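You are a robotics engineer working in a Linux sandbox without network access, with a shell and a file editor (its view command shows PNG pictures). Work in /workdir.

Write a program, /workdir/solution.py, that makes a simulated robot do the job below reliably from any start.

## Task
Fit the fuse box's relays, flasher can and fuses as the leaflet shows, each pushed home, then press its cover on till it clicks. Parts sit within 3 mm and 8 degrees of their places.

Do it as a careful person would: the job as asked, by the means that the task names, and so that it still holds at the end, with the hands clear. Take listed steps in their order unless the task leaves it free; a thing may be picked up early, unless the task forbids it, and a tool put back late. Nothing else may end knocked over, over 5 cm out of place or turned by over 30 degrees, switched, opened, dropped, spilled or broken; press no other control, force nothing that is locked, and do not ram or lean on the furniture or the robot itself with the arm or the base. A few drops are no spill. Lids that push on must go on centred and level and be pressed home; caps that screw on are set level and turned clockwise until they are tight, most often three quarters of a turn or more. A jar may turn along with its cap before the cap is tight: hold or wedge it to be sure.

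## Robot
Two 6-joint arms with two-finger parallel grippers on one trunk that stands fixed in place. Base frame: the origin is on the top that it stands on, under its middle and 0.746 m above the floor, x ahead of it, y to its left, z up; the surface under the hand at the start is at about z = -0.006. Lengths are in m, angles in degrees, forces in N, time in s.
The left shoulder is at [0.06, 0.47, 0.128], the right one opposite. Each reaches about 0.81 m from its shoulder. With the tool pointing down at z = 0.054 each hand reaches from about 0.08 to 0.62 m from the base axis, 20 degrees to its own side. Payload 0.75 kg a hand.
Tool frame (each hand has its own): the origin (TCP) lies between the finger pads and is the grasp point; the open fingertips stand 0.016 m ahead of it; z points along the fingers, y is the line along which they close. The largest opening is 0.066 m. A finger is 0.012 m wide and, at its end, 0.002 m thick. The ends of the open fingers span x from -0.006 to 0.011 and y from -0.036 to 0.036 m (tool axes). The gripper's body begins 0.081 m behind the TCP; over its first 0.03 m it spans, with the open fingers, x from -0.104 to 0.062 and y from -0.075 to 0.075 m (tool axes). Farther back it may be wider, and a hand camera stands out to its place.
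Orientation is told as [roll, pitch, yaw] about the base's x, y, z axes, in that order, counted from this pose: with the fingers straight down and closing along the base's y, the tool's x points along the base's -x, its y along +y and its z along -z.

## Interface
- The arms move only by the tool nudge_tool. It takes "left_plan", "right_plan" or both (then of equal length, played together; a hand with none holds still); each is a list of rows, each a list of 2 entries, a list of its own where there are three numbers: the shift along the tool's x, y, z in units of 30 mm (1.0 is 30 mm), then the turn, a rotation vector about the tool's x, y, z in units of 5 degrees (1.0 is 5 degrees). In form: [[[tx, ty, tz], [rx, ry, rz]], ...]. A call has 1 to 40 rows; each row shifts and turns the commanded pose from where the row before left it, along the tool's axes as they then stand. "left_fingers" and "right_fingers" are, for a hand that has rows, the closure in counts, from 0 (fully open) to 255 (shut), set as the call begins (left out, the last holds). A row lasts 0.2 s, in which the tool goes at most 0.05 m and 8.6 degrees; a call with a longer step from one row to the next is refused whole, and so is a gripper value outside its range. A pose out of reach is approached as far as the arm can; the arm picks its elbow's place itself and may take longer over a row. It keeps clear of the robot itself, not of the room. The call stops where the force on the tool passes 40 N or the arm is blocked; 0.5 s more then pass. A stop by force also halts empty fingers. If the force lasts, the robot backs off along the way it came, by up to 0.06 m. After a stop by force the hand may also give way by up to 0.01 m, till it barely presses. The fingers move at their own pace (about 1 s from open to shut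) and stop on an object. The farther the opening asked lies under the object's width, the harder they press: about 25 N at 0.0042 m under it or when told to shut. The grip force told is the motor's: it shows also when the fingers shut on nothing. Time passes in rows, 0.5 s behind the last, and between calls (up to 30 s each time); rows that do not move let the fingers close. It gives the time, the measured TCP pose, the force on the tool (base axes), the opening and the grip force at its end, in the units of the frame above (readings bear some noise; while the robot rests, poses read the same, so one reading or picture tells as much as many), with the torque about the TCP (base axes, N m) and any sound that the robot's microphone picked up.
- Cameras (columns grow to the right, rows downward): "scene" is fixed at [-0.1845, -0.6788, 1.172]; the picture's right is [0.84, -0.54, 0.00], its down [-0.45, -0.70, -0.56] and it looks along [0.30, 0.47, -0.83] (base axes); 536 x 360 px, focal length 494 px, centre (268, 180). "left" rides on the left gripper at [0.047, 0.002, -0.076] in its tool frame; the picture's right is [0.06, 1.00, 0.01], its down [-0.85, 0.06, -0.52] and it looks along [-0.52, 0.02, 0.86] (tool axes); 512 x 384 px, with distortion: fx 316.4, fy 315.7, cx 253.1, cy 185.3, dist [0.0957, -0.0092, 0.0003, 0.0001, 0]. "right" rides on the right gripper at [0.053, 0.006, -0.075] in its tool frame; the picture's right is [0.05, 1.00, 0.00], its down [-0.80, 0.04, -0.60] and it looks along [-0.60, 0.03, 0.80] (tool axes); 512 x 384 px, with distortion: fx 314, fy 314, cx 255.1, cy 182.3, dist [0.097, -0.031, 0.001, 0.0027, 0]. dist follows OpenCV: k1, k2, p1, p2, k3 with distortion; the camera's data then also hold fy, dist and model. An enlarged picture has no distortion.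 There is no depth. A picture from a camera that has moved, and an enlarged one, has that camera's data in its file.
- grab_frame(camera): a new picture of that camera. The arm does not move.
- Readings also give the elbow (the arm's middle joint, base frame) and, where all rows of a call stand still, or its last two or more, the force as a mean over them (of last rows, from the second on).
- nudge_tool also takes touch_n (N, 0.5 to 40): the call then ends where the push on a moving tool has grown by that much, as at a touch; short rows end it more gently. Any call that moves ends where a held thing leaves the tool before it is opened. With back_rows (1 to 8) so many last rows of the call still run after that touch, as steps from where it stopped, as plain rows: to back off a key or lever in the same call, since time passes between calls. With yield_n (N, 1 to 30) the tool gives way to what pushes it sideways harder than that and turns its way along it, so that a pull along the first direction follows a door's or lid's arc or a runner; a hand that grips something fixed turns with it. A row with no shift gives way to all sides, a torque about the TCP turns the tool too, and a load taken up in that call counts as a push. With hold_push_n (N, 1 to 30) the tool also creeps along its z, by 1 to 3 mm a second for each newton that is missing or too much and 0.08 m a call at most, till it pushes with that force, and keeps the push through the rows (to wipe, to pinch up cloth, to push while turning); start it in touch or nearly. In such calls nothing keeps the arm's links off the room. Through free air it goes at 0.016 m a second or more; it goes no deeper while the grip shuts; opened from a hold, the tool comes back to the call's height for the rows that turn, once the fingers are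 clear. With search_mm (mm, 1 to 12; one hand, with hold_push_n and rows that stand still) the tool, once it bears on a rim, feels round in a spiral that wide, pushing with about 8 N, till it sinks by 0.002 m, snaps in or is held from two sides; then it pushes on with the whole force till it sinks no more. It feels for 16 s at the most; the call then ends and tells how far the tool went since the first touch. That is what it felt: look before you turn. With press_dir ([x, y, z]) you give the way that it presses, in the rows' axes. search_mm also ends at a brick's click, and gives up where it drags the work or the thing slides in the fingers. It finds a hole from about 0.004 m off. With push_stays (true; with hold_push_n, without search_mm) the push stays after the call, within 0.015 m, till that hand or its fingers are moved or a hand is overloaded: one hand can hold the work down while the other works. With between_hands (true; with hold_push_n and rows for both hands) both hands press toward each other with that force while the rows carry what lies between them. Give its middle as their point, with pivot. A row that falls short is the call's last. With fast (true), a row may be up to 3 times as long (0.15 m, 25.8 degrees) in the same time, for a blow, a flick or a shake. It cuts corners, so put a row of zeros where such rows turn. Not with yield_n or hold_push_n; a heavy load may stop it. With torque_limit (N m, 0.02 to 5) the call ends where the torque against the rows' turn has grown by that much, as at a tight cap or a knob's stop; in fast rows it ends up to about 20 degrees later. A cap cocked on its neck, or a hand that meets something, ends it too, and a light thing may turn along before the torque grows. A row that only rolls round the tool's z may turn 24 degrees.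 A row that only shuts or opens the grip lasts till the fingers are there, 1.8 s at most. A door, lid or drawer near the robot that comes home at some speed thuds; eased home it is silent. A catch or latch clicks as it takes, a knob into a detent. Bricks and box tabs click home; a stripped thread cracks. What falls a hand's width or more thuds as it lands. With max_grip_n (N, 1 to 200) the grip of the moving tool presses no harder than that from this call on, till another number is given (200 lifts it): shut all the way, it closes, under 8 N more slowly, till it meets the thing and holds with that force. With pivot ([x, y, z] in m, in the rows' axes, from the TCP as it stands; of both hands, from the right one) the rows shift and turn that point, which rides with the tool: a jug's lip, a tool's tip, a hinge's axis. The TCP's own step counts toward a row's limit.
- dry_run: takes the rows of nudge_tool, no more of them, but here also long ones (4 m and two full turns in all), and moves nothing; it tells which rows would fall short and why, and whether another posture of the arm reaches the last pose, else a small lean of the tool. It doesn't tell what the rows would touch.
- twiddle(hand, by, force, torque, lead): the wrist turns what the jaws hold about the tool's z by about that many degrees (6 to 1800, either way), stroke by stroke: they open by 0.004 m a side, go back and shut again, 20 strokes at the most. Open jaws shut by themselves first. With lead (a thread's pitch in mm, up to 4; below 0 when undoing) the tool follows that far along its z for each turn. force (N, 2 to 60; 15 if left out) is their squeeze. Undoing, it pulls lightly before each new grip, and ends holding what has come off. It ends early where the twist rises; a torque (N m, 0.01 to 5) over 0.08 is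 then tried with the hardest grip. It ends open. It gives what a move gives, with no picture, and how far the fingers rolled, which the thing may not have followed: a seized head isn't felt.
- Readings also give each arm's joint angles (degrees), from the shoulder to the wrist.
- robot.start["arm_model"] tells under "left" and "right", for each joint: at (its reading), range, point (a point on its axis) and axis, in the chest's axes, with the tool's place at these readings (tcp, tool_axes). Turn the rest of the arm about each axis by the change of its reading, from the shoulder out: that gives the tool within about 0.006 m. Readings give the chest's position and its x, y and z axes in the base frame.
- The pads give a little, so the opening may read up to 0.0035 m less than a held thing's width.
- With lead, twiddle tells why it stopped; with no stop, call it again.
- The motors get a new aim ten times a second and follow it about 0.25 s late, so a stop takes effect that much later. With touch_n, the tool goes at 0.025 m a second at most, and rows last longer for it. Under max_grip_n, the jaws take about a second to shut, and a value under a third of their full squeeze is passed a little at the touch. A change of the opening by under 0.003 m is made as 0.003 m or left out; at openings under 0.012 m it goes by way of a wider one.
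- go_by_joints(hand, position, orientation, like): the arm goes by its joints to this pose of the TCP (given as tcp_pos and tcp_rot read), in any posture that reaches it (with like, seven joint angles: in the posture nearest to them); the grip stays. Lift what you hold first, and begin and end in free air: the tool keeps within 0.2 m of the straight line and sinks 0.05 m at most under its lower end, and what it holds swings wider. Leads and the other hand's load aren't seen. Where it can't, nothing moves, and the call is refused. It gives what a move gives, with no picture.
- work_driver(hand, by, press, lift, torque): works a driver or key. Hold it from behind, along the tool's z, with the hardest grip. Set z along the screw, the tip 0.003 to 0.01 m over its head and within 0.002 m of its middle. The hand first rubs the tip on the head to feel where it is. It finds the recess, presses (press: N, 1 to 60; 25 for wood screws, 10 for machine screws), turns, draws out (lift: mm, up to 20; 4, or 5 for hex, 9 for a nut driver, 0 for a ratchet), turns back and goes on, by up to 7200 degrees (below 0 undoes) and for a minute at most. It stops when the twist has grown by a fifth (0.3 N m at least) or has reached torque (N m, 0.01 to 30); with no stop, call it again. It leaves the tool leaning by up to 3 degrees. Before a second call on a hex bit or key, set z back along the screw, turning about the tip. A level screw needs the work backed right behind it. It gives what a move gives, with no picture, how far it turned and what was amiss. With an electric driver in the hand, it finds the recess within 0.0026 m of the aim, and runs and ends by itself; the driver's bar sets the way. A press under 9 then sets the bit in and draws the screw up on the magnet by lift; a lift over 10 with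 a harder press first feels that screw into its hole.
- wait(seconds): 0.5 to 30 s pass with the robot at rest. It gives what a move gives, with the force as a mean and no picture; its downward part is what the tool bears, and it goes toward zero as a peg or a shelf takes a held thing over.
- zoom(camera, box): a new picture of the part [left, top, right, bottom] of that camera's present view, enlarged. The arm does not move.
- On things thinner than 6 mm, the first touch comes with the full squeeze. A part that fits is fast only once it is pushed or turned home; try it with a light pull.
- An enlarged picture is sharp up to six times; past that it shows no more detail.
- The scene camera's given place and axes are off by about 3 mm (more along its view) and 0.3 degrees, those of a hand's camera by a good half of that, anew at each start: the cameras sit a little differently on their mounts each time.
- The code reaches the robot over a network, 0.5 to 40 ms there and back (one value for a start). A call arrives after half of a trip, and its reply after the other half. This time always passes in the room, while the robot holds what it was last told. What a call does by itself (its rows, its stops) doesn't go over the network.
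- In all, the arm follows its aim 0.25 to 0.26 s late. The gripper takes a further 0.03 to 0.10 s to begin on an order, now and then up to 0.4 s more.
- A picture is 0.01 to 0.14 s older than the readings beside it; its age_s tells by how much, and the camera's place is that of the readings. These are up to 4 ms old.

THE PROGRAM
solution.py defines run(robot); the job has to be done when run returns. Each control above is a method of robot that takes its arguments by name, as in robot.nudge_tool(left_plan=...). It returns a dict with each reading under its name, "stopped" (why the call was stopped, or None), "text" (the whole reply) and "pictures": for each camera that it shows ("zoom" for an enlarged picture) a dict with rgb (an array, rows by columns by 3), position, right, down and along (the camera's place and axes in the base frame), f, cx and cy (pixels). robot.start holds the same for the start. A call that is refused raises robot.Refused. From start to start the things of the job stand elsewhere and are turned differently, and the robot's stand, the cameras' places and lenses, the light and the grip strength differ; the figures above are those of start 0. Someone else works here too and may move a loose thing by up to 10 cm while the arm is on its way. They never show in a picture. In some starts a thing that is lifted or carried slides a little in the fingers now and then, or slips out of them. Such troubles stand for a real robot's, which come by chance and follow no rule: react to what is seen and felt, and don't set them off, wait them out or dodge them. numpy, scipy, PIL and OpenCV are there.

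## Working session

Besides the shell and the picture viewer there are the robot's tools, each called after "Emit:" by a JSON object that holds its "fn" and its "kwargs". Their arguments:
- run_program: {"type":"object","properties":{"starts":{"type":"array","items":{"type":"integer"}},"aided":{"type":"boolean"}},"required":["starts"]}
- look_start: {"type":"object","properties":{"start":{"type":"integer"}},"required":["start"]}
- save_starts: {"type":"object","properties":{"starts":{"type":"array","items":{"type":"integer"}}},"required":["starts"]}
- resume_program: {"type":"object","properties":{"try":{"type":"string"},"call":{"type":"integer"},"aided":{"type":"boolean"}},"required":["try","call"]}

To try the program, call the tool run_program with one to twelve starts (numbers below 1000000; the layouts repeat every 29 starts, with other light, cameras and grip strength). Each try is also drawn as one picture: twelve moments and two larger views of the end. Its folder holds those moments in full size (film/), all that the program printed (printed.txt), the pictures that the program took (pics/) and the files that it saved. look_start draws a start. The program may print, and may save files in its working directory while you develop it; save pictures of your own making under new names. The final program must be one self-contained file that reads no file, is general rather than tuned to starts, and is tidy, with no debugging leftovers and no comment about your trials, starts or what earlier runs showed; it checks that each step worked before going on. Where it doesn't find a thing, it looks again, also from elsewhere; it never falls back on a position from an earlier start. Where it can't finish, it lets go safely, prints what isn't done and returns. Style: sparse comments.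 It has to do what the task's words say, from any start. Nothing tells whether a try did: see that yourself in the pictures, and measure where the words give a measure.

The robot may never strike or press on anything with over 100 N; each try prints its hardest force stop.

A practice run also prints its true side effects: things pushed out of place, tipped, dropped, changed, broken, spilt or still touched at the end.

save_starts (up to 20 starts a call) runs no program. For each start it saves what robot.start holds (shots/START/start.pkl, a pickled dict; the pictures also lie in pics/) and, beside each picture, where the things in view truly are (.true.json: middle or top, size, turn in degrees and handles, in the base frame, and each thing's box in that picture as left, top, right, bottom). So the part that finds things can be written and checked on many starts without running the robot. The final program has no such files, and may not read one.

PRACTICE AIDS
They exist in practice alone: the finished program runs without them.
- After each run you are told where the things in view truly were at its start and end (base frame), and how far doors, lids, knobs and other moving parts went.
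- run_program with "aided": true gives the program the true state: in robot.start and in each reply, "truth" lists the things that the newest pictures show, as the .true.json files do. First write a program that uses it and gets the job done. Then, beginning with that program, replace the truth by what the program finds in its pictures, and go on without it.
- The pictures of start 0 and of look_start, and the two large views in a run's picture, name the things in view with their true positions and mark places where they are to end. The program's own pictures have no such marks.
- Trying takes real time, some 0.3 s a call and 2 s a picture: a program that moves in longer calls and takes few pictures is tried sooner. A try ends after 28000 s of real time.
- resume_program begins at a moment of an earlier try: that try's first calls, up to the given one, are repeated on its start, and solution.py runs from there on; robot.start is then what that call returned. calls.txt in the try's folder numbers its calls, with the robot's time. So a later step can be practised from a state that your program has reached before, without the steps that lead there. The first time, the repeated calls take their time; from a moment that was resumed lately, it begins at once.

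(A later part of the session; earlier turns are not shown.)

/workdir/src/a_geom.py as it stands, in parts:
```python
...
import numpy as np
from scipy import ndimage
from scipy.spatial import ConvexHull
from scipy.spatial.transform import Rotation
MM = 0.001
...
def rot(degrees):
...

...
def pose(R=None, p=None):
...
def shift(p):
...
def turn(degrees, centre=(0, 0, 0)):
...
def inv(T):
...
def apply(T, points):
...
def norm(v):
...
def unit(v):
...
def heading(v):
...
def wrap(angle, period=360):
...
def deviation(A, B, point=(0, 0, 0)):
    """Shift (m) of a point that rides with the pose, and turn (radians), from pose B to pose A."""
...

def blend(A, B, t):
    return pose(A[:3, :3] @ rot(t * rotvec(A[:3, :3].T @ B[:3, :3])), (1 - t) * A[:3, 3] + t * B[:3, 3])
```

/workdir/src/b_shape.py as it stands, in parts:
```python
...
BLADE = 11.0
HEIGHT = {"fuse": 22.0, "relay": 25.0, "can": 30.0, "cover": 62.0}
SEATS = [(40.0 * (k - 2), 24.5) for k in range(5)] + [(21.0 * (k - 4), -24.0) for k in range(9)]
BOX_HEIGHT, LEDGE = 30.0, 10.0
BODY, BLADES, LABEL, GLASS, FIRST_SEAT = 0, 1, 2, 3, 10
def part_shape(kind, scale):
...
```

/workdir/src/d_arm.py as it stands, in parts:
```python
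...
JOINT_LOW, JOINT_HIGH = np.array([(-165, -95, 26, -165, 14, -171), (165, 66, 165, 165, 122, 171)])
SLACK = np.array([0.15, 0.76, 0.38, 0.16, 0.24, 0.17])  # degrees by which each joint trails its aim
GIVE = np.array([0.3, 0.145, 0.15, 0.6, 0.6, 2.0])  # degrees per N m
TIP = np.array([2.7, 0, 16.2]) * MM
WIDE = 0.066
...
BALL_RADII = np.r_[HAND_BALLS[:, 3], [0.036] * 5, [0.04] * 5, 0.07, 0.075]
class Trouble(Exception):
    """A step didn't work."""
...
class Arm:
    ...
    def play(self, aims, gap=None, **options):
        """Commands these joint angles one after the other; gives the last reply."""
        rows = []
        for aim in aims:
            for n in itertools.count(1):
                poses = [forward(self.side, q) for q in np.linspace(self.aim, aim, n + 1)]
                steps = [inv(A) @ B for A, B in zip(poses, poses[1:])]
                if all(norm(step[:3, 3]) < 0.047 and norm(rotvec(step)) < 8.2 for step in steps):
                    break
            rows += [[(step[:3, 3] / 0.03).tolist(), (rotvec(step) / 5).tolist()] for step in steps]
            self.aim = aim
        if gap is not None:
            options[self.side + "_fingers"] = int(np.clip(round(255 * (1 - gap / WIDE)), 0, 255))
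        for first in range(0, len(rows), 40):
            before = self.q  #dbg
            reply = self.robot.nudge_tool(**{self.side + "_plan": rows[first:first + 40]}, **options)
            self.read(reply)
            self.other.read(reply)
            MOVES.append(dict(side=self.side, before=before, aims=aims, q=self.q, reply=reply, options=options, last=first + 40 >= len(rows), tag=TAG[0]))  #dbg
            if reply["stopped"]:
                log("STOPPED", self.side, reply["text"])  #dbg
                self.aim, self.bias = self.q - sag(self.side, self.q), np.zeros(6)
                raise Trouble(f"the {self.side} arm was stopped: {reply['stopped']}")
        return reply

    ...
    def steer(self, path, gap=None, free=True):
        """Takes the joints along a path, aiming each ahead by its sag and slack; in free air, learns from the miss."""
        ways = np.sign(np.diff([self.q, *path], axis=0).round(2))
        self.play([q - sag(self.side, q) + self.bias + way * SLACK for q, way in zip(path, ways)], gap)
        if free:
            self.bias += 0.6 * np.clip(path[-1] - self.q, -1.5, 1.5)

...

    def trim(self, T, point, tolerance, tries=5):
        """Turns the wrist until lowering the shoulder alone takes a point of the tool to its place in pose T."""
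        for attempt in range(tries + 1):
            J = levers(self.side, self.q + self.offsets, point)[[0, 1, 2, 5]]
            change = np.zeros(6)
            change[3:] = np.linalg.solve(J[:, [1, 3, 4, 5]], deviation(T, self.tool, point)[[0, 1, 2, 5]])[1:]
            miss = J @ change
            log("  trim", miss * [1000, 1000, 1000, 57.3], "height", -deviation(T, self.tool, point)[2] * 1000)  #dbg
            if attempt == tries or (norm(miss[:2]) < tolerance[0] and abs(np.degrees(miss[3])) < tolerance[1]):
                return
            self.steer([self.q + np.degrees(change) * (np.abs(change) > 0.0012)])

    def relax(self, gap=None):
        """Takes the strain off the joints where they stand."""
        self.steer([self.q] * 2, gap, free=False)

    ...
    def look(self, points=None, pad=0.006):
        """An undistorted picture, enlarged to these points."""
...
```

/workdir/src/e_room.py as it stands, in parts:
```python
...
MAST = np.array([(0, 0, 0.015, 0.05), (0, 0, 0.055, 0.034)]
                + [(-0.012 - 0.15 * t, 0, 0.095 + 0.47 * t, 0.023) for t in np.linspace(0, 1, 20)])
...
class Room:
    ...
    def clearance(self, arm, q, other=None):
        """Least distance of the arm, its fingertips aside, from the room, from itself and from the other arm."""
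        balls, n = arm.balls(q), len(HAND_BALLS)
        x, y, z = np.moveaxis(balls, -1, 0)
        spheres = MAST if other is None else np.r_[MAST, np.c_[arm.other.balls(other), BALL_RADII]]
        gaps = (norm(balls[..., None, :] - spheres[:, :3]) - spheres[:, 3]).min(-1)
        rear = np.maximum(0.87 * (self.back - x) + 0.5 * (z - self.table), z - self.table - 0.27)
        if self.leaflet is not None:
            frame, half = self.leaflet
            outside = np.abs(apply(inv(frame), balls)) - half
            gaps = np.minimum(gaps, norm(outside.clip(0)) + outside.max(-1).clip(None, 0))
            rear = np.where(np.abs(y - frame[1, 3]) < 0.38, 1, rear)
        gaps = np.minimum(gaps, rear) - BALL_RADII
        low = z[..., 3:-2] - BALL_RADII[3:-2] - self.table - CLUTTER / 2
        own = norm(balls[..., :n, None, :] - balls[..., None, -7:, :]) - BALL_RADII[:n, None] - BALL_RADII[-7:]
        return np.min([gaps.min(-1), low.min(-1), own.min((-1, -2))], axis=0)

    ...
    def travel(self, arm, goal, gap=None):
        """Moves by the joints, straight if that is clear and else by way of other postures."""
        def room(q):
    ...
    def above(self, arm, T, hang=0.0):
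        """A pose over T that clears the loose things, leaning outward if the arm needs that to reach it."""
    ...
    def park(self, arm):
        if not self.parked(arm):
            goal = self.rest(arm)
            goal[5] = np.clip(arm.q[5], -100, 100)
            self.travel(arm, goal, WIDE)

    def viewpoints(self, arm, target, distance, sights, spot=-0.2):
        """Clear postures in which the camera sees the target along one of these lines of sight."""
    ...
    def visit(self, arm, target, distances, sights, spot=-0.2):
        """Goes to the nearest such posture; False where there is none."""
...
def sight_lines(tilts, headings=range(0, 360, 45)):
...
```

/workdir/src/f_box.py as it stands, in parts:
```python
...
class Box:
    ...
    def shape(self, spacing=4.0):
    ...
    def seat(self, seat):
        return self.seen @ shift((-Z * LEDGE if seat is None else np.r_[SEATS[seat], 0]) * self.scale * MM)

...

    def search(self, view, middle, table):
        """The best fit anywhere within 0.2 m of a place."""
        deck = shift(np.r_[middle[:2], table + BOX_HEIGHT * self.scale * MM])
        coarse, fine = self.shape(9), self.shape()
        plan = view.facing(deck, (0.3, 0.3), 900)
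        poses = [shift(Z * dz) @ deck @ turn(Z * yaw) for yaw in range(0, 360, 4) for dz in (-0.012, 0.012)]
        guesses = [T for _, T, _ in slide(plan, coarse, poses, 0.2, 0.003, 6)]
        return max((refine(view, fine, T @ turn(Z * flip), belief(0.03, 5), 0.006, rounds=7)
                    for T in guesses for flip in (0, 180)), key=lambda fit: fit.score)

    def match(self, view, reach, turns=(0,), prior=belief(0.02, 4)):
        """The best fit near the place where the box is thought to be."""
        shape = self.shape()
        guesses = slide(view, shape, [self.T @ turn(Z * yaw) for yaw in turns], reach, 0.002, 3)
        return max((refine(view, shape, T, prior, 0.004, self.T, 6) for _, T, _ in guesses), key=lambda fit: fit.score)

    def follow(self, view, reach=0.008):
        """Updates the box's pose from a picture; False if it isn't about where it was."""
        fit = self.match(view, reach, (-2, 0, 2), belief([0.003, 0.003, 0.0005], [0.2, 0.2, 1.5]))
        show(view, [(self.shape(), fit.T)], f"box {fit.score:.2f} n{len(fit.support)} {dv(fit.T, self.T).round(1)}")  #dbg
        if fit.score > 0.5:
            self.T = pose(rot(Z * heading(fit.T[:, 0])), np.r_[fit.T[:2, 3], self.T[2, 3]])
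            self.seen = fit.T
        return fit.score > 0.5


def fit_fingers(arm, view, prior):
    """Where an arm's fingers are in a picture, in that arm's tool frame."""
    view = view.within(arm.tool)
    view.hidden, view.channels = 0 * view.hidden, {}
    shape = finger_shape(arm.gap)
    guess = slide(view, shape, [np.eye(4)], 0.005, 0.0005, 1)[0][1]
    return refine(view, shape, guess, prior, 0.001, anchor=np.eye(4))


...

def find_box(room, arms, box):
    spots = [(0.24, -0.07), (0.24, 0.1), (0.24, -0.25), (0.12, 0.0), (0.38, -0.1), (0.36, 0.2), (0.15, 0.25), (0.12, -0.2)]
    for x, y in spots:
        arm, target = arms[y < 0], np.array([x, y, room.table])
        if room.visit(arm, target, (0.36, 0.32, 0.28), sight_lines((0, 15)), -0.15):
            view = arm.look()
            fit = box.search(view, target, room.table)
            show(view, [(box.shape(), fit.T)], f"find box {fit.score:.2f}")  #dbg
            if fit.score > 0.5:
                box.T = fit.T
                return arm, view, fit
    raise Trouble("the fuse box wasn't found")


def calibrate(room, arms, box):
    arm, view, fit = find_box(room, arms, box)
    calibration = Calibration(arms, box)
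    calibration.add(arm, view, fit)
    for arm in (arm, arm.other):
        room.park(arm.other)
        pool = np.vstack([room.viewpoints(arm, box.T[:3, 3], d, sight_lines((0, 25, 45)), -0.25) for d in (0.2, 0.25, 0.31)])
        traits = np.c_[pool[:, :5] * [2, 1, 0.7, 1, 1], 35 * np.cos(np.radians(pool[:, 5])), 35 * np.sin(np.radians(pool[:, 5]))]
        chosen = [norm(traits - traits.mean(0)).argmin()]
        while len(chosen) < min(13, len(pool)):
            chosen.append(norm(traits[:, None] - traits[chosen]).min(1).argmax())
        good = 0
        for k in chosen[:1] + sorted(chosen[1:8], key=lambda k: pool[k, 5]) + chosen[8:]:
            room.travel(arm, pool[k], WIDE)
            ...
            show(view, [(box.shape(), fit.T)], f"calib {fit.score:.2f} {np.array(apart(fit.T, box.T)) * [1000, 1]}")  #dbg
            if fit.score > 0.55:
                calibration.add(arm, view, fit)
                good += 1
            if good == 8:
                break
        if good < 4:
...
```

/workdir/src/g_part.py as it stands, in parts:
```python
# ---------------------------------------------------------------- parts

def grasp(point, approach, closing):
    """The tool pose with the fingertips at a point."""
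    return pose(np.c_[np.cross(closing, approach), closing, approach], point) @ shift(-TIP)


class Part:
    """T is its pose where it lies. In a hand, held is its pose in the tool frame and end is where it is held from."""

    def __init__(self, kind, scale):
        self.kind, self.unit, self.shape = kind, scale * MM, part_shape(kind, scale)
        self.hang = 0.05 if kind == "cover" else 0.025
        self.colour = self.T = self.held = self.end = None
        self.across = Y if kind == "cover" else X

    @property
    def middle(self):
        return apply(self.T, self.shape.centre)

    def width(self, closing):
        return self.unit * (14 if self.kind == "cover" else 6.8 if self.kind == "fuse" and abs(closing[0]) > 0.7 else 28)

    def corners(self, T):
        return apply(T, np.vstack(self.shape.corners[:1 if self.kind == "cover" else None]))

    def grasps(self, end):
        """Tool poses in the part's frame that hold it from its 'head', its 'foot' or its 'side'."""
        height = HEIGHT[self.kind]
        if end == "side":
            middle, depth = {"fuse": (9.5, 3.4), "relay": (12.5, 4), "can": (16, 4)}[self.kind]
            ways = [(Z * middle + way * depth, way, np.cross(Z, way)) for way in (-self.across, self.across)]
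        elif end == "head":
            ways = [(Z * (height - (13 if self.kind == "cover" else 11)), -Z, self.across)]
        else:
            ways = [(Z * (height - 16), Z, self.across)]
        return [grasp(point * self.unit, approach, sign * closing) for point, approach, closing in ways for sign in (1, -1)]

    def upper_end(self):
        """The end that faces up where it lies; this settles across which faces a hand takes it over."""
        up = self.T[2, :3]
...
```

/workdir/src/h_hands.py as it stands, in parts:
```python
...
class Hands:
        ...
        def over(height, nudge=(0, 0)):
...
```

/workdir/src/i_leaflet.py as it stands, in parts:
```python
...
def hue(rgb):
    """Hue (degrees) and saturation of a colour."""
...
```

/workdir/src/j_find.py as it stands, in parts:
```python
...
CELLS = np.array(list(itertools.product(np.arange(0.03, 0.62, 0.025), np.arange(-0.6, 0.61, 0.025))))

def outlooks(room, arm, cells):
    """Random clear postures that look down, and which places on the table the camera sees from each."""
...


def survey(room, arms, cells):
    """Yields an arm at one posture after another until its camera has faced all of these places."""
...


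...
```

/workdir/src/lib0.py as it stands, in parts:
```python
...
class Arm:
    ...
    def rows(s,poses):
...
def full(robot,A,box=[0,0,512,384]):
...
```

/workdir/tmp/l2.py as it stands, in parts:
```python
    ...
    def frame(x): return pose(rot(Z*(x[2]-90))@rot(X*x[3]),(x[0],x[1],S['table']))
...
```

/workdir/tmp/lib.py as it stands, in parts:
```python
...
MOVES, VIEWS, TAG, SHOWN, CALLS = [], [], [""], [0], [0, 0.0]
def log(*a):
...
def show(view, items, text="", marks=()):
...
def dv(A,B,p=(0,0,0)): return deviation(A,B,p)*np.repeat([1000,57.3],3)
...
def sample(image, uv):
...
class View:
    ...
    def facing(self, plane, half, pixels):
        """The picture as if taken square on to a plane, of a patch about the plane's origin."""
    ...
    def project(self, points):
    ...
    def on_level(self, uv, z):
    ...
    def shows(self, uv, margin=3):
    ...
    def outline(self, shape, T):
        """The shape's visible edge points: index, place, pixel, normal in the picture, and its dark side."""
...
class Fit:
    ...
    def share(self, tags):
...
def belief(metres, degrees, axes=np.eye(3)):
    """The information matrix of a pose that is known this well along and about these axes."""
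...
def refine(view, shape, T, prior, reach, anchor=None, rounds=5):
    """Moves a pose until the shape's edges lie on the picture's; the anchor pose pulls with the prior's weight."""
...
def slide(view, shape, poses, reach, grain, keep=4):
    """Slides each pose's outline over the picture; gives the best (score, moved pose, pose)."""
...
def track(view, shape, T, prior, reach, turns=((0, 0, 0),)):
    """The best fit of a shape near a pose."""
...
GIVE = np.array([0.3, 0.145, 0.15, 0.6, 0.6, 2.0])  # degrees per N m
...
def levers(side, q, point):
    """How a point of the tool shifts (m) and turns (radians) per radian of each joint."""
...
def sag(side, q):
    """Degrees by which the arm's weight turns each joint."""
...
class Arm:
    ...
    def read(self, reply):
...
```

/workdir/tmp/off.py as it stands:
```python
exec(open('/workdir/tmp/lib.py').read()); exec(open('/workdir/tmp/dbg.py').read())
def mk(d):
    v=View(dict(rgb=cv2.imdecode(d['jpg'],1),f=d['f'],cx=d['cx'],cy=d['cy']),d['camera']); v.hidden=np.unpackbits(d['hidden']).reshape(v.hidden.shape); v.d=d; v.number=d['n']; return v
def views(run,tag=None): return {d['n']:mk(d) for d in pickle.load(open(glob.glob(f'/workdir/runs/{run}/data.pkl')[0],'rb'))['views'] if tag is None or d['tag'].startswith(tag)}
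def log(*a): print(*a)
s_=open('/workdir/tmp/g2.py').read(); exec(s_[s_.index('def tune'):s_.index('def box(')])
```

```bash
cd /workdir && cat > tmp/k2.py <<'E'
exec(open('tmp/off.py').read())
M=pickle.load(open('runs/018_start9/data.pkl','rb'))['moves']
for rng in (range(33,60),range(64,91)):
    L=[];T=[]
    for i in rng:
        m=M[i]; s=m['side']; a=m['aims'][-1]; w=np.r_[m['reply'][s+'_force'],m['reply'][s+'_wrist_torque']]
        T.append(-levers(s,m['q'],np.zeros(3)).T@w); L.append(a-m['q']+sag(s,m['q']))
    L,T=np.array(L),np.array(T)
    for j in range(6):
        n=L[:,j]-GIVE[j]*T[:,j]; print(j,'tau',T[:,j].round(2 if j>2 else 1)); print('   n',n-n.mean())
E
python tmp/k2.py
```

```text
0 tau [ 0.1  0.3 -0.3 -0.  -0.2  0.1  0.1  0.1  0.  -0.1  0.2  0.2  0.   0.   0.1  0.  -0.   0.3  0.2  0.1  0.1  0.3 -0.3  0.2 -0.1 -0.1  0.2]
   n [-0.01 -0.01  0.12  0.03  0.13  0.02 -0.01 -0.03  0.01  0.04 -0.06 -0.01 -0.03  0.03 -0.04  0.02  0.03 -0.1  -0.05 -0.02 -0.03 -0.11  0.08 -0.02  0.03  0.02 -0.04]
1 tau [ 0.5  0.5  0.1 -0.2  0.8 -0.5  0.1 -0.   0.5 -0.3 -0.3 -0.3 -0.5 -0.2 -0.3 -1.1 -0.2 -0.7 -0.4 -0.3  0.1 -0.  -0.3 -0.3 -0.5 -0.1 -0.2]
   n [-0.17 -0.08 -0.04  0.03 -0.14  0.16 -0.1   0.03 -0.1   0.07  0.03  0.05  0.01 -0.01  0.05  0.15  0.07  0.06  0.    0.01 -0.04 -0.04 -0.01  0.    0.07  0.02 -0.07]
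2 tau [ 1.7  1.7  1.   0.2  1.7  0.6  0.5  0.8  1.7  0.3  1.1  0.4  0.   1.   0.4 -1.2 -0.4 -1.  -0.1 -0.6  0.6  0.3  0.2  0.5 -0.7  0.   0.5]
   n [ 0.02 -0.05  0.08  0.14 -0.03 -0.16  0.14 -0.03 -0.13  0.03 -0.1  -0.22 -0.06 -0.2  -0.17  0.06 -0.1   0.29  0.09  0.16 -0.04  0.02  0.06  0.02  0.12  0.01  0.06]
3 tau [ 0.13  0.1  -0.14 -0.04 -0.02  0.01  0.13  0.08  0.09  0.03  0.09  0.12  0.09  0.09 -0.01  0.1  -0.06  0.17  0.03  0.05  0.12  0.21 -0.03  0.13  0.05  0.02  0.12]
   n [ 0.16 -0.08 -0.24 -0.49  0.07  0.04  0.11 -0.07  0.11  0.17 -0.25  0.08  0.17  0.1  -0.15 -0.02 -0.41 -0.19 -0.19 -0.13  0.21 -0.06  0.4   0.21 -0.01  0.22  0.24]
4 tau [ 1.03  1.24  0.73  0.11  0.87  0.81  0.44  0.76  1.2   0.47  1.15  0.52  0.36  0.8   0.61 -0.41 -0.12 -0.61  0.22 -0.17  0.54  0.36  0.39  0.64 -0.23  0.18  0.57]
   n [-0.53  0.   -0.24 -0.3  -0.45  0.16  0.05  0.09  0.01  0.01 -0.31  0.22  0.02 -0.33  0.04  0.12  0.29 -0.08  0.16  0.5  -0.1   0.1   0.14  0.18  0.25  0.11 -0.1 ]
5 tau [ 0.01 -0.02 -0.01 -0.02 -0.01  0.01  0.04 -0.02  0.01  0.03  0.04 -0.02  0.   -0.01 -0.01  0.05 -0.01 -0.02  0.01 -0.03  0.04  0.02  0.    0.06  0.    0.03  0.04]
   n [-0.1  -0.32  0.24  0.22 -0.29 -0.27 -0.03 -0.07 -0.1   0.04  0.14  0.21 -0.08 -0.25 -0.05 -0.22  0.41  0.25 -0.32  0.09 -0.14  0.24  0.13 -0.14  0.43  0.05 -0.09]
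0 tau [-0.1  0.3  0.2 -0.3 -0.  -0.2  0.3 -0.2 -0.1  0.  -0.1  0.1 -0.1  0.2 -0.   0.2 -0.1 -0.2 -0.  -0.2  0.  -0.1 -0.2  0.  -0.3 -0.3 -0. ]
   n [-0.   -0.12 -0.09  0.13  0.03  0.08 -0.05  0.07  0.01  0.02  0.03 -0.02  0.02 -0.06  0.06 -0.2  -0.03  0.01 -0.1   0.06 -0.08  0.    0.06  0.02  0.06  0.06  0.04]
1 tau [ 0.  -0.3  0.3 -0.1  0.3 -0.7 -0.4 -0.5  0.2 -0.5 -0.4 -0.7 -0.3 -0.5 -0.3 -0.7 -0.4 -0.5 -0.4 -0.2 -0.2 -0.  -0.2 -0.2 -0.3 -0.6 -0.1]
   n [-0.02  0.01 -0.17 -0.02 -0.07  0.01  0.02  0.05 -0.04  0.03  0.03  0.08 -0.02  0.02  0.05  0.04  0.02 -0.02  0.01 -0.01 -0.01 -0.04  0.02  0.   -0.01  0.05 -0.02]
2 tau [ 0.7 -0.1  1.  -0.4  1.3 -0.2  0.3  0.3  1.2 -0.2 -0.2  0.2 -0.1 -0.2 -0.1 -0.3  0.5  0.2 -0.   0.4  0.6  0.5  0.5  0.1  1.3 -0.3  0.9]
   n [-0.12  0.04 -0.01  0.1  -0.15  0.13  0.01 -0.02 -0.18  0.09  0.07 -0.02  0.08  0.08  0.02  0.08 -0.05  0.1   0.04  0.01 -0.05 -0.03 -0.1   0.02 -0.15  0.07 -0.04]
3 tau [-0.05  0.07  0.03 -0.11 -0.12 -0.11  0.2  -0.06  0.03  0.09  0.01  0.09  0.07  0.14 -0.05  0.07  0.02 -0.12  0.04 -0.15  0.06 -0.07 -0.03  0.1  -0.1  -0.06  0.02]
   n [-0.14 -0.35  0.09 -0.15 -0.24  0.03  0.02  0.07  0.15  0.15  0.26  0.11  0.16 -0.17 -0.16  0.    0.15 -0.12  0.16 -0.08 -0.12 -0.04 -0.02  0.13  0.13  0.01 -0.01]
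4 tau [ 0.27  0.23  0.66 -0.34  0.6   0.32  0.56  0.55  0.88  0.21  0.18  0.58  0.26 -0.03  0.08  0.26  0.52  0.24  0.26  0.26  0.61  0.51  0.56  0.36  1.12  0.23  0.77]
   n [ 0.01  0.51 -0.01 -0.3  -0.28 -0.05 -0.03  0.04 -0.04  0.11  0.02 -0.04 -0.03 -0.16 -0.02 -0.01  0.05 -0.15 -0.02 -0.23  0.21 -0.01  0.15  0.07  0.    0.21  0.01]
5 tau [ 0.02 -0.02 -0.06  0.04 -0.04 -0.    0.03  0.    0.02  0.04  0.02  0.02  0.05  0.04 -0.01 -0.01  0.02 -0.    0.02 -0.02  0.03 -0.    0.03  0.05  0.01  0.03  0.02]
   n [-0.08  0.19 -0.07  0.03  0.1  -0.3   0.03 -0.16 -0.04 -0.28 -0.06 -0.05 -0.26 -0.18  0.07 -0.45 -0.42  0.08 -0.35  0.26  0.02  0.46  0.4   0.12  0.33  0.3   0.31]
```

```bash
cd /workdir && head -18 runs/017_start14/log.txt | cut -c1-230; grep -h "calib 0\|find box" runs/01[67]*/log.txt | awk '{print ($5=="find")?$7:$6}' | sort -n | head -12 | xargs
```

```text
[2 1s] v001 2 find box 0.78
[5 9s] v002 5 calib 0.65 [11.09  0.88]
[7 13s] v003 7 calib 0.91 [29.64  3.42]
[9 16s] v004 9 calib 0.78 [8.16 0.5 ]
[11 20s] v005 11 calib 0.88 [2.62 1.13]
[13 27s] v006 13 calib 0.88 [3.35 1.08]
[15 31s] v007 15 calib 0.85 [3.77 1.14]
[17 36s] v008 17 calib 0.85 [3.32 0.07]
[19 40s] v009 19 calib 0.86 [0.62 0.41]
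[22 47s] v010 22 calib 0.93 [17.93  3.64]
[24 54s] v011 24 calib 0.90 [1.64 0.54]
[26 56s] v012 26 calib 0.91 [1.42 0.74]
[28 60s] v013 28 calib 0.83 [3.64 1.28]
[30 63s] v014 30 calib 0.88 [2.41 0.41]
[32 72s] v015 32 calib 0.89 [1.38 0.58]
[34 76s] v016 34 calib 0.84 [0.55 0.43]
[36 80s] v017 36 calib 0.83 [1.35 0.43]
[36 80s] calib [-10.69  39.03  12.15  -0.18  -0.01   2.21  -2.22] [-0.42  0.44 -0.07  3.67 -0.26 -1.84  0.18 -1.13 -2.75 -0.12 -0.26 -0.02] [ 0.19  0.33 -0.39  2.05 -3.19 -2.51  1.8   0.59 -1.6   0.11  0.02  0.02] rms [1.03 8.07 1
0.65 0.71 0.71 0.71 0.74 0.74 0.76 0.77 0.77 0.77 0.77 0.78
```

```bash
cd /workdir && python - <<'E'
import re
def sub(f,a,b,n=1):
    s=open('src/'+f).read(); assert a in s,(f,a); open('src/'+f,'w').write(s.replace(a,b) if n==0 else s.replace(a,b,n))
def cut(f,a,b,new):
    s=open('src/'+f).read(); i=s.index(a); j=s.index(b,i) if b else len(s); open('src/'+f,'w').write(s[:i]+new+s[j:])
open('tmp/ed.py','w').write('''def sub(f,a,b,n=1):
    s=open('/workdir/src/'+f).read(); assert a in s,(f,a); open('/workdir/src/'+f,'w').write(s.replace(a,b) if n==0 else s.replace(a,b,n))
def cut(f,a,b,new):
    s=open('/workdir/src/'+f).read(); i=s.index(a); j=s.index(b,i) if b else len(s); open('/workdir/src/'+f,'w').write(s[:i]+new+s[j:])
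''')
sub('b_shape.py','BOX_HEIGHT, LEDGE = 30.0, 10.0','COVER = len(SEATS)\nBOX_HEIGHT, LEDGE, FOAM = 30.0, 10.0, 20.0')
sub('d_arm.py','0.38, 0.16, 0.24, 0.17]','0.38, 0.12, 0.15, 0.12]')
sub('d_arm.py','''            self.bias += 0.6 * np.clip(path[-1] - self.q, -1.5, 1.5)''','''            miss = path[-1] - self.q
            self.bias += 0.75 * np.clip(miss, -1.5, 1.5) - 0.45 * np.clip(miss, -JITTER, JITTER)''')
sub('d_arm.py','GIVE = ','JITTER = np.array([0.05, 0.1, 0.2, 0.2, 0.2, 0.25])  # degrees by which it misses by chance\nGIVE = ')
cut('d_arm.py','    def trim(','    def relax','''    def lower(self, T, point, depth, tolerance):
        """Aims with the wrist, then lowers the shoulder alone, so that a point of the tool passes its place in T."""
        shoulder, wrist = np.eye(6)[1], np.arange(6) >= 3
        for attempt in range(4):
            J = levers(self.side, self.q + self.offsets, point)[[0, 1, 2, 5]]
            change = np.linalg.pinv(J * (shoulder + wrist)) @ deviation(T, self.tool, point)[[0, 1, 2, 5]]
            aimed = self.q + np.degrees(change) * wrist
            log("  trim", J @ (change * wrist) * [1000, 1000, 1000, 57.3], "height", -deviation(T, self.tool, point)[2] * 1000)  #dbg
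            if attempt == 3 or norm(J @ (change * wrist) * [1, 1, 0, 0.05]) < tolerance:
                break
            self.steer([aimed] * 2)
        drop = shoulder * np.degrees(change[1] - depth / J[2, 1])
        self.steer([aimed + drop * t for t in (0.05, 0.3, 0.55, 0.8, 1)], free=False)
        for _ in range(5):
            log("  lowered", dv(self.tool, T, point), self.force)  #dbg
            if deviation(T, self.tool, point)[2] > 0.7 * depth or self.force[2] > 7.5:
                break
            self.play([self.aim - shoulder * GIVE * 4.5 * J[2, 1]] * 2)
        return deviation(T, self.tool, point)[2]

''')
sub('d_arm.py','''        ways = np.sign(np.diff([self.q, *path], axis=0).round(2))
''','''        steps = np.sign(np.diff([self.q, *path], axis=0).round(2))
        ways = itertools.accumulate(steps, lambda last, way: np.where(way, way, last))
''')
sub('d_arm.py','''            reply = self.robot.nudge_tool(**{self.side + "_plan": rows[first:first + 40]}, **options)
''','''            reply = self.robot.nudge_tool(**{self.side + "_plan": rows[first:first + 40]}, **options)
''')
sub('e_room.py','''            self.travel(arm, goal, WIDE)

''','''            self.travel(arm, goal, None if arm.load else WIDE)

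''')
sub('e_room.py','''            frame, half = self.leaflet
            outside = np.abs(apply(inv(frame), balls)) - half
            gaps = np.minimum(gaps, norm(outside.clip(0)) + outside.max(-1).clip(None, 0))
            rear = np.where(np.abs(y - frame[1, 3]) < 0.38, 1, rear)''','''            gaps = np.minimum(gaps, distance_from(*self.leaflet, balls))
            rear = np.where(np.abs(y - self.leaflet[0][1, 3]) < 0.38, 1, rear)''')
sub('a_geom.py','def blend(','''def distance_from(frame, half, points):
    """Distance of points from a block; negative inside it."""
    outside = np.abs(apply(inv(frame), points)) - half
    return norm(outside.clip(0)) + outside.max(-1).clip(None, 0)


def blend(''')
sub('f_box.py','-Z * LEDGE if seat is None else','-Z * LEDGE if seat == COVER else')
sub('f_box.py','''    def search(''','''    def block(self):
        return self.T @ shift(-Z * 0.002 * (1 if self.fitted else 14)), np.array([107, 51, 30]) * self.scale * MM

    def search(''')
sub('f_box.py','''        guesses = slide(view, shape, [self.T @ turn(Z * yaw) for yaw in turns], reach, 0.002, 3)
        return max((refine(view, shape, T, prior, 0.004, self.T, 6) for _, T, _ in guesses), key=lambda fit: fit.score)''','''        guesses = [T for _, T, _ in slide(view, shape, [self.T @ turn(Z * yaw) for yaw in turns], reach, 0.002, 3)]
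        guesses += [guesses[0] @ shift(X * x * self.scale) for x in (-0.021, 0.021)] if reach > 0.01 else [self.T]
        return max((refine(view, shape, T, prior, 0.004, self.T, 6) for T in guesses), key=lambda fit: fit.score)''')
cut('f_box.py','    def follow','def fit_fingers','''    def place(self, T):
        self.T, self.seen = pose(rot(Z * heading(T[:, 0])), np.r_[T[:2, 3], self.T[2, 3]]), T

    def follow(self, view, reach=0.008):
        """Updates the box's pose from a picture; False if it isn't about where it was."""
        fit = self.match(view, reach, (-2, 0, 2), belief([0.003, 0.003, 0.001], [0.2, 0.2, 1.5]))
        show(view, [(self.shape(), fit.T)], f"box {fit.score:.2f} n{len(fit.support)} {dv(fit.T, self.T).round(1)}")  #dbg
        found = fit.score > 0.55 and len(fit.support) > 25
        if found:
            self.place(fit.T)
        return found


''')
cut('f_box.py','def find_box','def calibrate','''def find_box(room, arms, box):
    """Looks for the box with the free hands; gives the arm, the view and the fit."""
    spots = [(0.24, -0.07), (0.24, 0.1), (0.24, -0.25), (0.12, 0.0), (0.38, -0.1), (0.36, 0.2), (0.15, 0.25), (0.12, -0.2)]
    for x, y in spots if box.T is None else [box.T[:2, 3], *spots]:
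        arm, target = arms[bool(y < 0)], np.array([x, y, room.table])
        arm = arm.other if arm.load else arm
        if box.T is not None:
            room.park(arm.other)
        if room.visit(arm, target, (0.36, 0.32, 0.28), sight_lines((0, 15)), -0.15):
            view = arm.look()
            fit = box.search(view, target, room.table)
            show(view, [(box.shape(), fit.T)], f"find box {fit.score:.2f}")  #dbg
            if fit.score > 0.6 and len(fit.support) > 100:
                return arm, view, fit
    raise Trouble("the fuse box wasn't found")


''')
sub('f_box.py','    calibration = Calibration','    box.T = fit.T\n    calibration = Calibration')
sub('f_box.py','if fit.score > 0.55:\n                calib','if fit.score > 0.62:\n                calib')
open('src/g_part.py','w').write('''# ---------------------------------------------------------------- parts

def grasp(point, approach, closing):
    """The tool pose with the fingertips at a point."""
    return pose(np.c_[np.cross(closing, approach), closing, approach], point) @ shift(-TIP)


class Part:
    """T is its pose where it lies. In a hand, held is its pose in the tool frame and end is where it is held from."""

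    def __init__(self, kind, scale):
        self.kind, self.unit, self.shape = kind, scale * MM, part_shape(kind, scale)
        self.hang = 0.05 if kind == "cover" else 0.025
        self.colour = self.T = self.held = self.end = None
        self.across = Y if kind == "cover" else X
        self.score = self.tries = 0

    @property
    def middle(self):
        return apply(self.T, self.shape.centre)

    @property
    def foot(self):
        return apply(self.T, self.shape.hull)[:, 2].min()

    def block(self):
        low, high = self.shape.hull.min(0), self.shape.hull.max(0)
        return self.T @ shift((low + high) / 2), (high - low) / 2

    def width(self, closing):
        if abs(closing[2]) > 0.7:
            return self.unit * (HEIGHT[self.kind] + BLADE)
        return self.unit * (14 if self.kind == "cover" else 6.8 if self.kind == "fuse" and abs(closing[0]) > 0.7 else 28)

    def corners(self, T):
        return apply(T, self.shape.hull)

    def grasps(self, end):
        """Tool poses in the part's frame that hold it from its 'head', its 'foot', its 'side' or by its 'length'."""
        height = HEIGHT[self.kind]
        if end == "head":
            ways = [(Z * (height - (13 if self.kind == "cover" else 11)), -Z, self.across)]
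        elif end == "foot":
            ways = [(Z * (height - 16), Z, self.across)]
        else:
            middle, depth = {"fuse": (9.5, 3.9), "relay": (12.5, 4), "can": (16, 4)}[self.kind]
            point = Z * middle if end == "side" else Z * (height - BLADE) / 2 + np.cross(Z, self.across) * 3
            ways = [(point + way * depth, way, np.cross(Z, way) if end == "side" else Z) for way in (-self.across, self.across)]
        return [grasp(point * self.unit, approach, sign * closing) for point, approach, closing in ways for sign in (1, -1)]

    def upper_end(self):
        """The end that faces up where it lies; this settles across which faces a hand takes it over."""
        up = self.T[2, :3]
        if abs(up[2]) > 0.7:
            return "head" if up[2] > 0 else "foot"
        self.across = rot(Z * (heading(up) if self.kind == "can" else 90 * round(heading(up) / 90))) @ X
        return "side"

    def resting(self, R, place):
        """The pose with these axes on a level surface, with the middle over a place on it."""
        return pose(R, place - Z * ((self.shape.hull - self.shape.centre) @ R[2]).min()) @ shift(-self.shape.centre)

    def attitudes(self, effort):
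        """Ways in which the part may lie: the usual one, all level ones, or any."""
        if effort > 1:
            return Rotation.random(1200, random_state=0).as_matrix()
        lying = rot(Y * {"fuse": 87, "relay": 90, "can": 92}[self.kind])
        ways = [(lying, 360), (lying @ rot(Z * 90), 360), (np.eye(3), 180), (rot(X * 180), 180)][:4 if effort else 1]
        return [rot(Z * yaw) @ R for R, period in ways for yaw in range(0, period, 8)]

    def find_blades(self, view, fit):
        """The can's outline doesn't tell how it is rolled, so its blades are tried all round."""
        fits = [refine(view, self.shape, fit.T @ turn(Z * roll), belief(0.0003, [0.5, 0.5, 8], fit.T), 0.001, rounds=2)
                for roll in range(-84, 91, 12) if self.kind == "can"]
        best = max([fit] + fits, key=lambda other: other.share([BLADES]))
        return best if best.share([BLADES]) > max(0.35, fit.share([BLADES]) + 0.05) else fit


''')
s=open('src/j_find.py').read()
s=s[:s.index('def survey(')]+'''def survey(room, arms, cells, weights):
    """Yields an arm at one posture after another until its camera has faced all of these places."""
    cells = np.c_[cells, np.full(len(cells), room.table)]
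    pool, unseen = [item for arm in arms for item in outlooks(room, arm, cells)], np.ones(len(cells), bool)
    while pool:
        arm, q, seen = max(pool, key=lambda item: weights[item[2] & unseen].sum() / (500 + norm(item[1] - item[0].q)))
        if not (seen & unseen).any():
            return
        unseen &= ~seen
        room.park(arm.other)
        room.travel(arm, q, WIDE)
        yield arm


def disc(radius):
    grid = np.arange(-radius, radius + 1)
    return (np.hypot(grid[:, None], grid) <= radius).astype(np.uint8)


def peaks(strength, least, radius):
    """Pixels of the local maxima, the highest first."""
    v, u = np.nonzero((strength > least) & (strength == cv2.dilate(strength, disc(radius))))
    return np.c_[u, v][np.argsort(-strength[v, u])]


def from_above(view, level, pixels):
    return view.facing(shift(np.r_[view.camera[:2, 3], level]), (0.4, 0.4), pixels)


def blobs(plan):
    """Pixels of a view from above where something of about a part's size stands out from all that is around it."""
    seen, rgb = plan.hidden == 0, plan.rgb.copy()
    rgb[~seen] = np.median(rgb[seen], axis=0)
    tone = np.log(cv2.medianBlur(rgb, 5).astype(np.float32) + 25)
    tone -= 0.35 * tone.mean(2, keepdims=True)
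    contrast = []
    for angle in range(0, 360, 20):
        ring = [np.roll(tone, (rot(Z * angle)[:2, 0] * r).round().astype(int), (0, 1)) for r in (8, 11, 14, 17)]
        contrast.append(np.max([norm(tone - outside) for outside in ring], axis=0))
    strength = cv2.morphologyEx(np.sort(contrast, axis=0)[:3].mean(0), cv2.MORPH_OPEN, disc(2))
    return cv2.GaussianBlur(strength, (0, 0), 2.5) * cv2.erode(1 - plan.hidden, disc(6))


def find_cover(view, table, scale):
    """Looks for the cover's dark handle, and for the edges of its glass around that."""
    cover = Part("cover", scale)
    level = table + cover.shape.centre[2]
    plan = from_above(view, level, 400)
    tone, yaws, bars = plan.tone.mean(2), range(0, 180, 8), []
    for yaw in yaws:
        def at(x, y):
            return np.roll(tone, ((rot(Z * yaw) @ [x, y, 0])[1::-1] * [0.4, -0.4]).round().astype(int), (0, 1))
        around = [at(x, y) for x in range(-40, 41, 20) for y in (-19, 19)] + [at(-46, 0), at(46, 0)]
        bars.append(np.sort(around, axis=0)[:3].mean(0) - np.max([at(x, 0) for x in range(-24, 25, 8)], axis=0))
    for u, v in peaks(np.max(bars, axis=0) * cv2.erode(1 - plan.hidden, disc(8)), 0.2, 12)[:4]:
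        T = pose(rot(Z * yaws[np.argmax([bar[v, u] for bar in bars])]), plan.on_level([u, v], level))
        fit = track(view, cover.shape, T @ shift(-cover.shape.centre), belief([0.01, 0.01, 0.002], [0.5, 0.5, 8]), 0.012,
                    [Z * angle for angle in range(-12, 13, 3)])
        if fit.share([BODY]) > 0.65 and fit.share([GLASS]) > 0.52 and (fit.tags == GLASS).sum() > 35:
            show(view, [(cover.shape, fit.T)], f"cover {fit.share([BODY]):.2f} {fit.share([GLASS]):.2f}")  #dbg
            cover.T, cover.score = fit.T, fit.score
            return cover


def colour_of(view, part):
    """The colour of a part's body where it has no glare, against the brightness of its surroundings."""
    mask, body = np.zeros_like(view.hidden), part.shape.corners[part.kind == "can"]
    body = apply(part.T, body.mean(0) + 0.85 * (body - body.mean(0)))
    cv2.fillConvexPoly(mask, cv2.convexHull(view.project(body).astype(np.int32)), 1)
    pixels = cv2.blur(view.rgb, (3, 3))[mask > view.hidden].astype(float)
    return pixels[np.argsort(pixels.min(1))[:len(pixels) // 2 + 1]].mean(0) / np.percentile(view.rgb.max(2), 75)


def identify(view, place, kind, scale, table, effort):
    """A part of this kind in the pose that best fits the picture at a place; None if it isn't one."""
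    part, fits, spot = Part(kind, scale), [], view.project(place)
    standing = [rot(Z * yaw) for yaw in range(0, 180, 8)]
    cases = [(part.attitudes(effort), 0), (standing, (FOAM - BLADE) * part.unit)]
    cases += [(part.attitudes(1), height) for height in (0.022, 0.045) if effort]
    for attitudes, height in cases:
        poses = [part.resting(R, Z * (table + height)) for R in attitudes]
        poses = [shift(view.on_level(spot, apply(T, part.shape.centre)[2]) * [1, 1, 0]) @ T for T in poses]
        for _, T, start in slide(view, part.shape, poses, 0.02, 0.0012, 6 if effort > 1 else 2):
            middle = apply(T, part.shape.centre)
            T = shift(view.on_level(view.project(middle), apply(start, part.shape.centre)[2]) - middle) @ T
            prior = belief(0.02, 10) if effort else belief([0.01, 0.01, 0.002], [3, 3, 10])
            fits.append(refine(view, part.shape, T, prior, 0.002, rounds=4))
    fit = max(fits, key=lambda fit: fit.support.sum() / (len(view.outline(part.shape, fit.T)[0]) + 20))
    if fit.score < 0.5 or len(fit.support) < 0.8 * len(view.outline(part.shape, fit.T)[0]):
        return None
    fit = part.find_blades(view, fit)
    part.T, part.score = fit.T, fit.score
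    part.colour = colour_of(view, part)
    vivid = np.ptp(part.colour) > 0.16 + 0.25 * part.colour.max()
    marked = fit.share([BLADES, LABEL]) > 0.4 or np.isin(fit.tags, [BLADES, LABEL]).sum() < 10 or fit.T[2, 2] > 0.9 and kind != "relay"
    log("   ", kind, fit.score, fit.share([BLADES]), fit.share([LABEL]), part.colour, vivid, marked)  #dbg
    return part if fit.score > 0.53 and marked and vivid == (kind == "fuse") else None


def mismatch(wanted, part):
    kind, colour = wanted
    if kind != part.kind:
        return np.inf
    if kind == "fuse":
        return (wrap(hue(part.colour)[0] - hue(colour)[0]) / (22 if wrap(hue(colour)[0] - 25) ** 2 < 45 ** 2 else 45)) ** 2
    return (np.log(part.colour.mean() / (0.7 * colour.mean())) / 1.2) ** 2 if kind == "relay" else 0


class Stock:
    """The loose parts that have been seen, and which seat each is for."""

    def __init__(self, room, arms, box, plan):
        self.room, self.arms, self.box, self.plan = room, arms, box, plan
        self.parts, self.rejected, self.lost_near = [], [], None
        self.bare = np.zeros(len(CELLS), bool)

    def wanted(self):
        return [seat for seat in range(len(self.plan)) if seat not in self.box.fitted]

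    def assign(self, first=None):
        """The part for each empty seat that has one; the seat named is served first, with the part tried least."""
        seats = self.wanted()
        misfit = np.array([[mismatch(self.plan[seat], part) for part in self.parts] for seat in seats])
        extra = np.array([[(seat == first) * 0.03 * (min(part.tries, 3) - 4) - part.score for part in self.parts] for seat in seats])
        pairs = zip(*linear_sum_assignment(np.where(misfit < 1, misfit + extra, 100)))
        return {seats[row]: self.parts[column] for row, column in pairs if misfit[row, column] < 1}

    def missing(self):
        return {self.plan[seat][0] for seat in set(self.wanted()) - set(self.assign())}

    def add(self, part):
        self.parts = [other for other in self.parts if norm((other.middle - part.middle)[:2]) > 0.015] + [part]

    def remove(self, part, lost_near=None):
        self.parts, self.lost_near = [other for other in self.parts if other is not part], lost_near

    def known(self, view, arm, place, effort):
        """Whether the line of sight to a place meets something that needn't be looked at more closely."""
        eye = view.camera[:3, 3]
        line = place + unit(eye - place) * np.arange(0, 0.1, 0.005)[:, None]
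        blocks = [self.room.leaflet] + [self.box.block()] * (effort == 0) + [part.block() for part in self.parts if part.kind != "cover"]
        balls = np.r_[MAST, np.c_[arm.other.balls(arm.other.q), BALL_RADII], np.c_[arm.balls(arm.q), BALL_RADII][-7:]]
        return (min(distance_from(*block, line).min() for block in blocks) < 0.002
                or (norm(np.cross(unit(place - eye), balls[:, :3] - eye)) < balls[:, 3]).any()
                or any(norm(place - other) < 0.015 for other in self.rejected)
                or norm(CELLS - place[:2]).min() > 0.05 or unit(place - eye)[2] > -0.66)

    def note_bare(self, plan, level):
        usual = np.median(plan.tone[plan.hidden == 0], axis=0)
        plain = (norm(plan.tone - usual) < 0.25) & (plan.hidden == 0) & (np.ptp(usual) > 0.2)
        uv = plan.project(np.c_[CELLS, np.full(len(CELLS), level)])
        self.bare |= plan.shows(uv) & (sample(cv2.erode(plain.astype(np.uint8), disc(22)), uv) > 0)

    def scan(self, arm, effort, centre, radius):
        view, level = arm.look(), self.room.table + 0.008
        plan = from_above(view, level, 500)
        self.note_bare(plan, level)
        cover = "cover" in self.missing() and find_cover(view, self.room.table, self.box.scale)
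        if cover:
            self.add(cover)
        for place in plan.on_level(peaks(blobs(plan), 0.13 if effort else 0.2, 8), level):
            kinds = self.missing() - {"cover"}
            if not kinds or norm(place[:2] - centre) > radius + 0.03 or self.known(view, arm, place, effort):
                continue
            close = arm.look(place, 0.042)
            found = [identify(close, place, kind, self.box.scale, self.room.table, effort) for kind in kinds]
            part = max(filter(None, found), key=lambda part: part.score, default=None)
            show(close, [(part.shape, part.T)] if part else [], f"{part.kind} {part.score:.2f} {part.middle * 1000} hue {hue(part.colour)[0]:.0f} {part.colour.mean():.2f}" if part else f"none {place * 1000}")  #dbg
            if part and not any(norm(part.T[:3, 3] - self.box.seat(seat)[:3, 3]) < 0.012 and part.T[2, 2] > 0.9 for seat in self.box.fitted):
                self.add(part)
            elif close.hidden.mean() < 0.1:
                self.rejected.append(place)

    def search(self, centre, stages):
        """Looks round a place, farther and harder in stages, until every empty seat has its part."""
        TAG[0] = "search"  #dbg
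        for radius, effort in stages:
            if self.missing():
                log("search", centre, radius, effort, self.missing())  #dbg
                self.rejected, away = [], norm(CELLS - centre)
                for arm in survey(self.room, self.arms, CELLS[away < radius], 1 / (0.3 * min(radius, 1) + away[away < radius]) ** 3):
                    self.scan(arm, effort, centre, radius)
                    if not self.missing():
                        break

    def part_for(self, seat):
        near, self.lost_near = self.lost_near, None
        if near is not None:
            self.search(near[:2], ((0.15, 1), (0.22, 1), (0.15, 2), (1, 1)))
        elif seat not in self.assign(seat):
            self.search(self.box.T[:2, 3], ((1, 0), (1, 1), (0.5, 2)))
        if seat not in self.assign(seat):
            raise Missing(f"no {self.plan[seat][0]} was found")
        return self.assign(seat)[seat]


'''
s=s.replace('''def outlooks''','''class Missing(Trouble):
    """A part is nowhere to be seen."""


def outlooks''').replace('"""Pixels of a view from above where something of about a part\'s size stands out from all that is around it."""','"""How much something of about a part\'s size stands out from all that is around it, in a view from above."""')
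open('src/i_find.py','w').write(s)
sub('a_geom.py','from scipy import ndimage\n','from scipy.optimize import linear_sum_assignment\n')
E
rm src/j_find.py; mv src/i_leaflet.py src/h_leaflet.py; mv src/h_hands.py src/j_hands.py; ls src
```

```text
a_geom.py
b_shape.py
c_view.py
d_arm.py
dev.py
e1.py
e2.py
e3.py
e4.py
e5.py
e_room.py
f_box.py
g_part.py
h_leaflet.py
i_find.py
j_hands.py
lib0.py
t1.py
t2.py
t3.py
t4.py
t5.py
t6.py
t7.py
```

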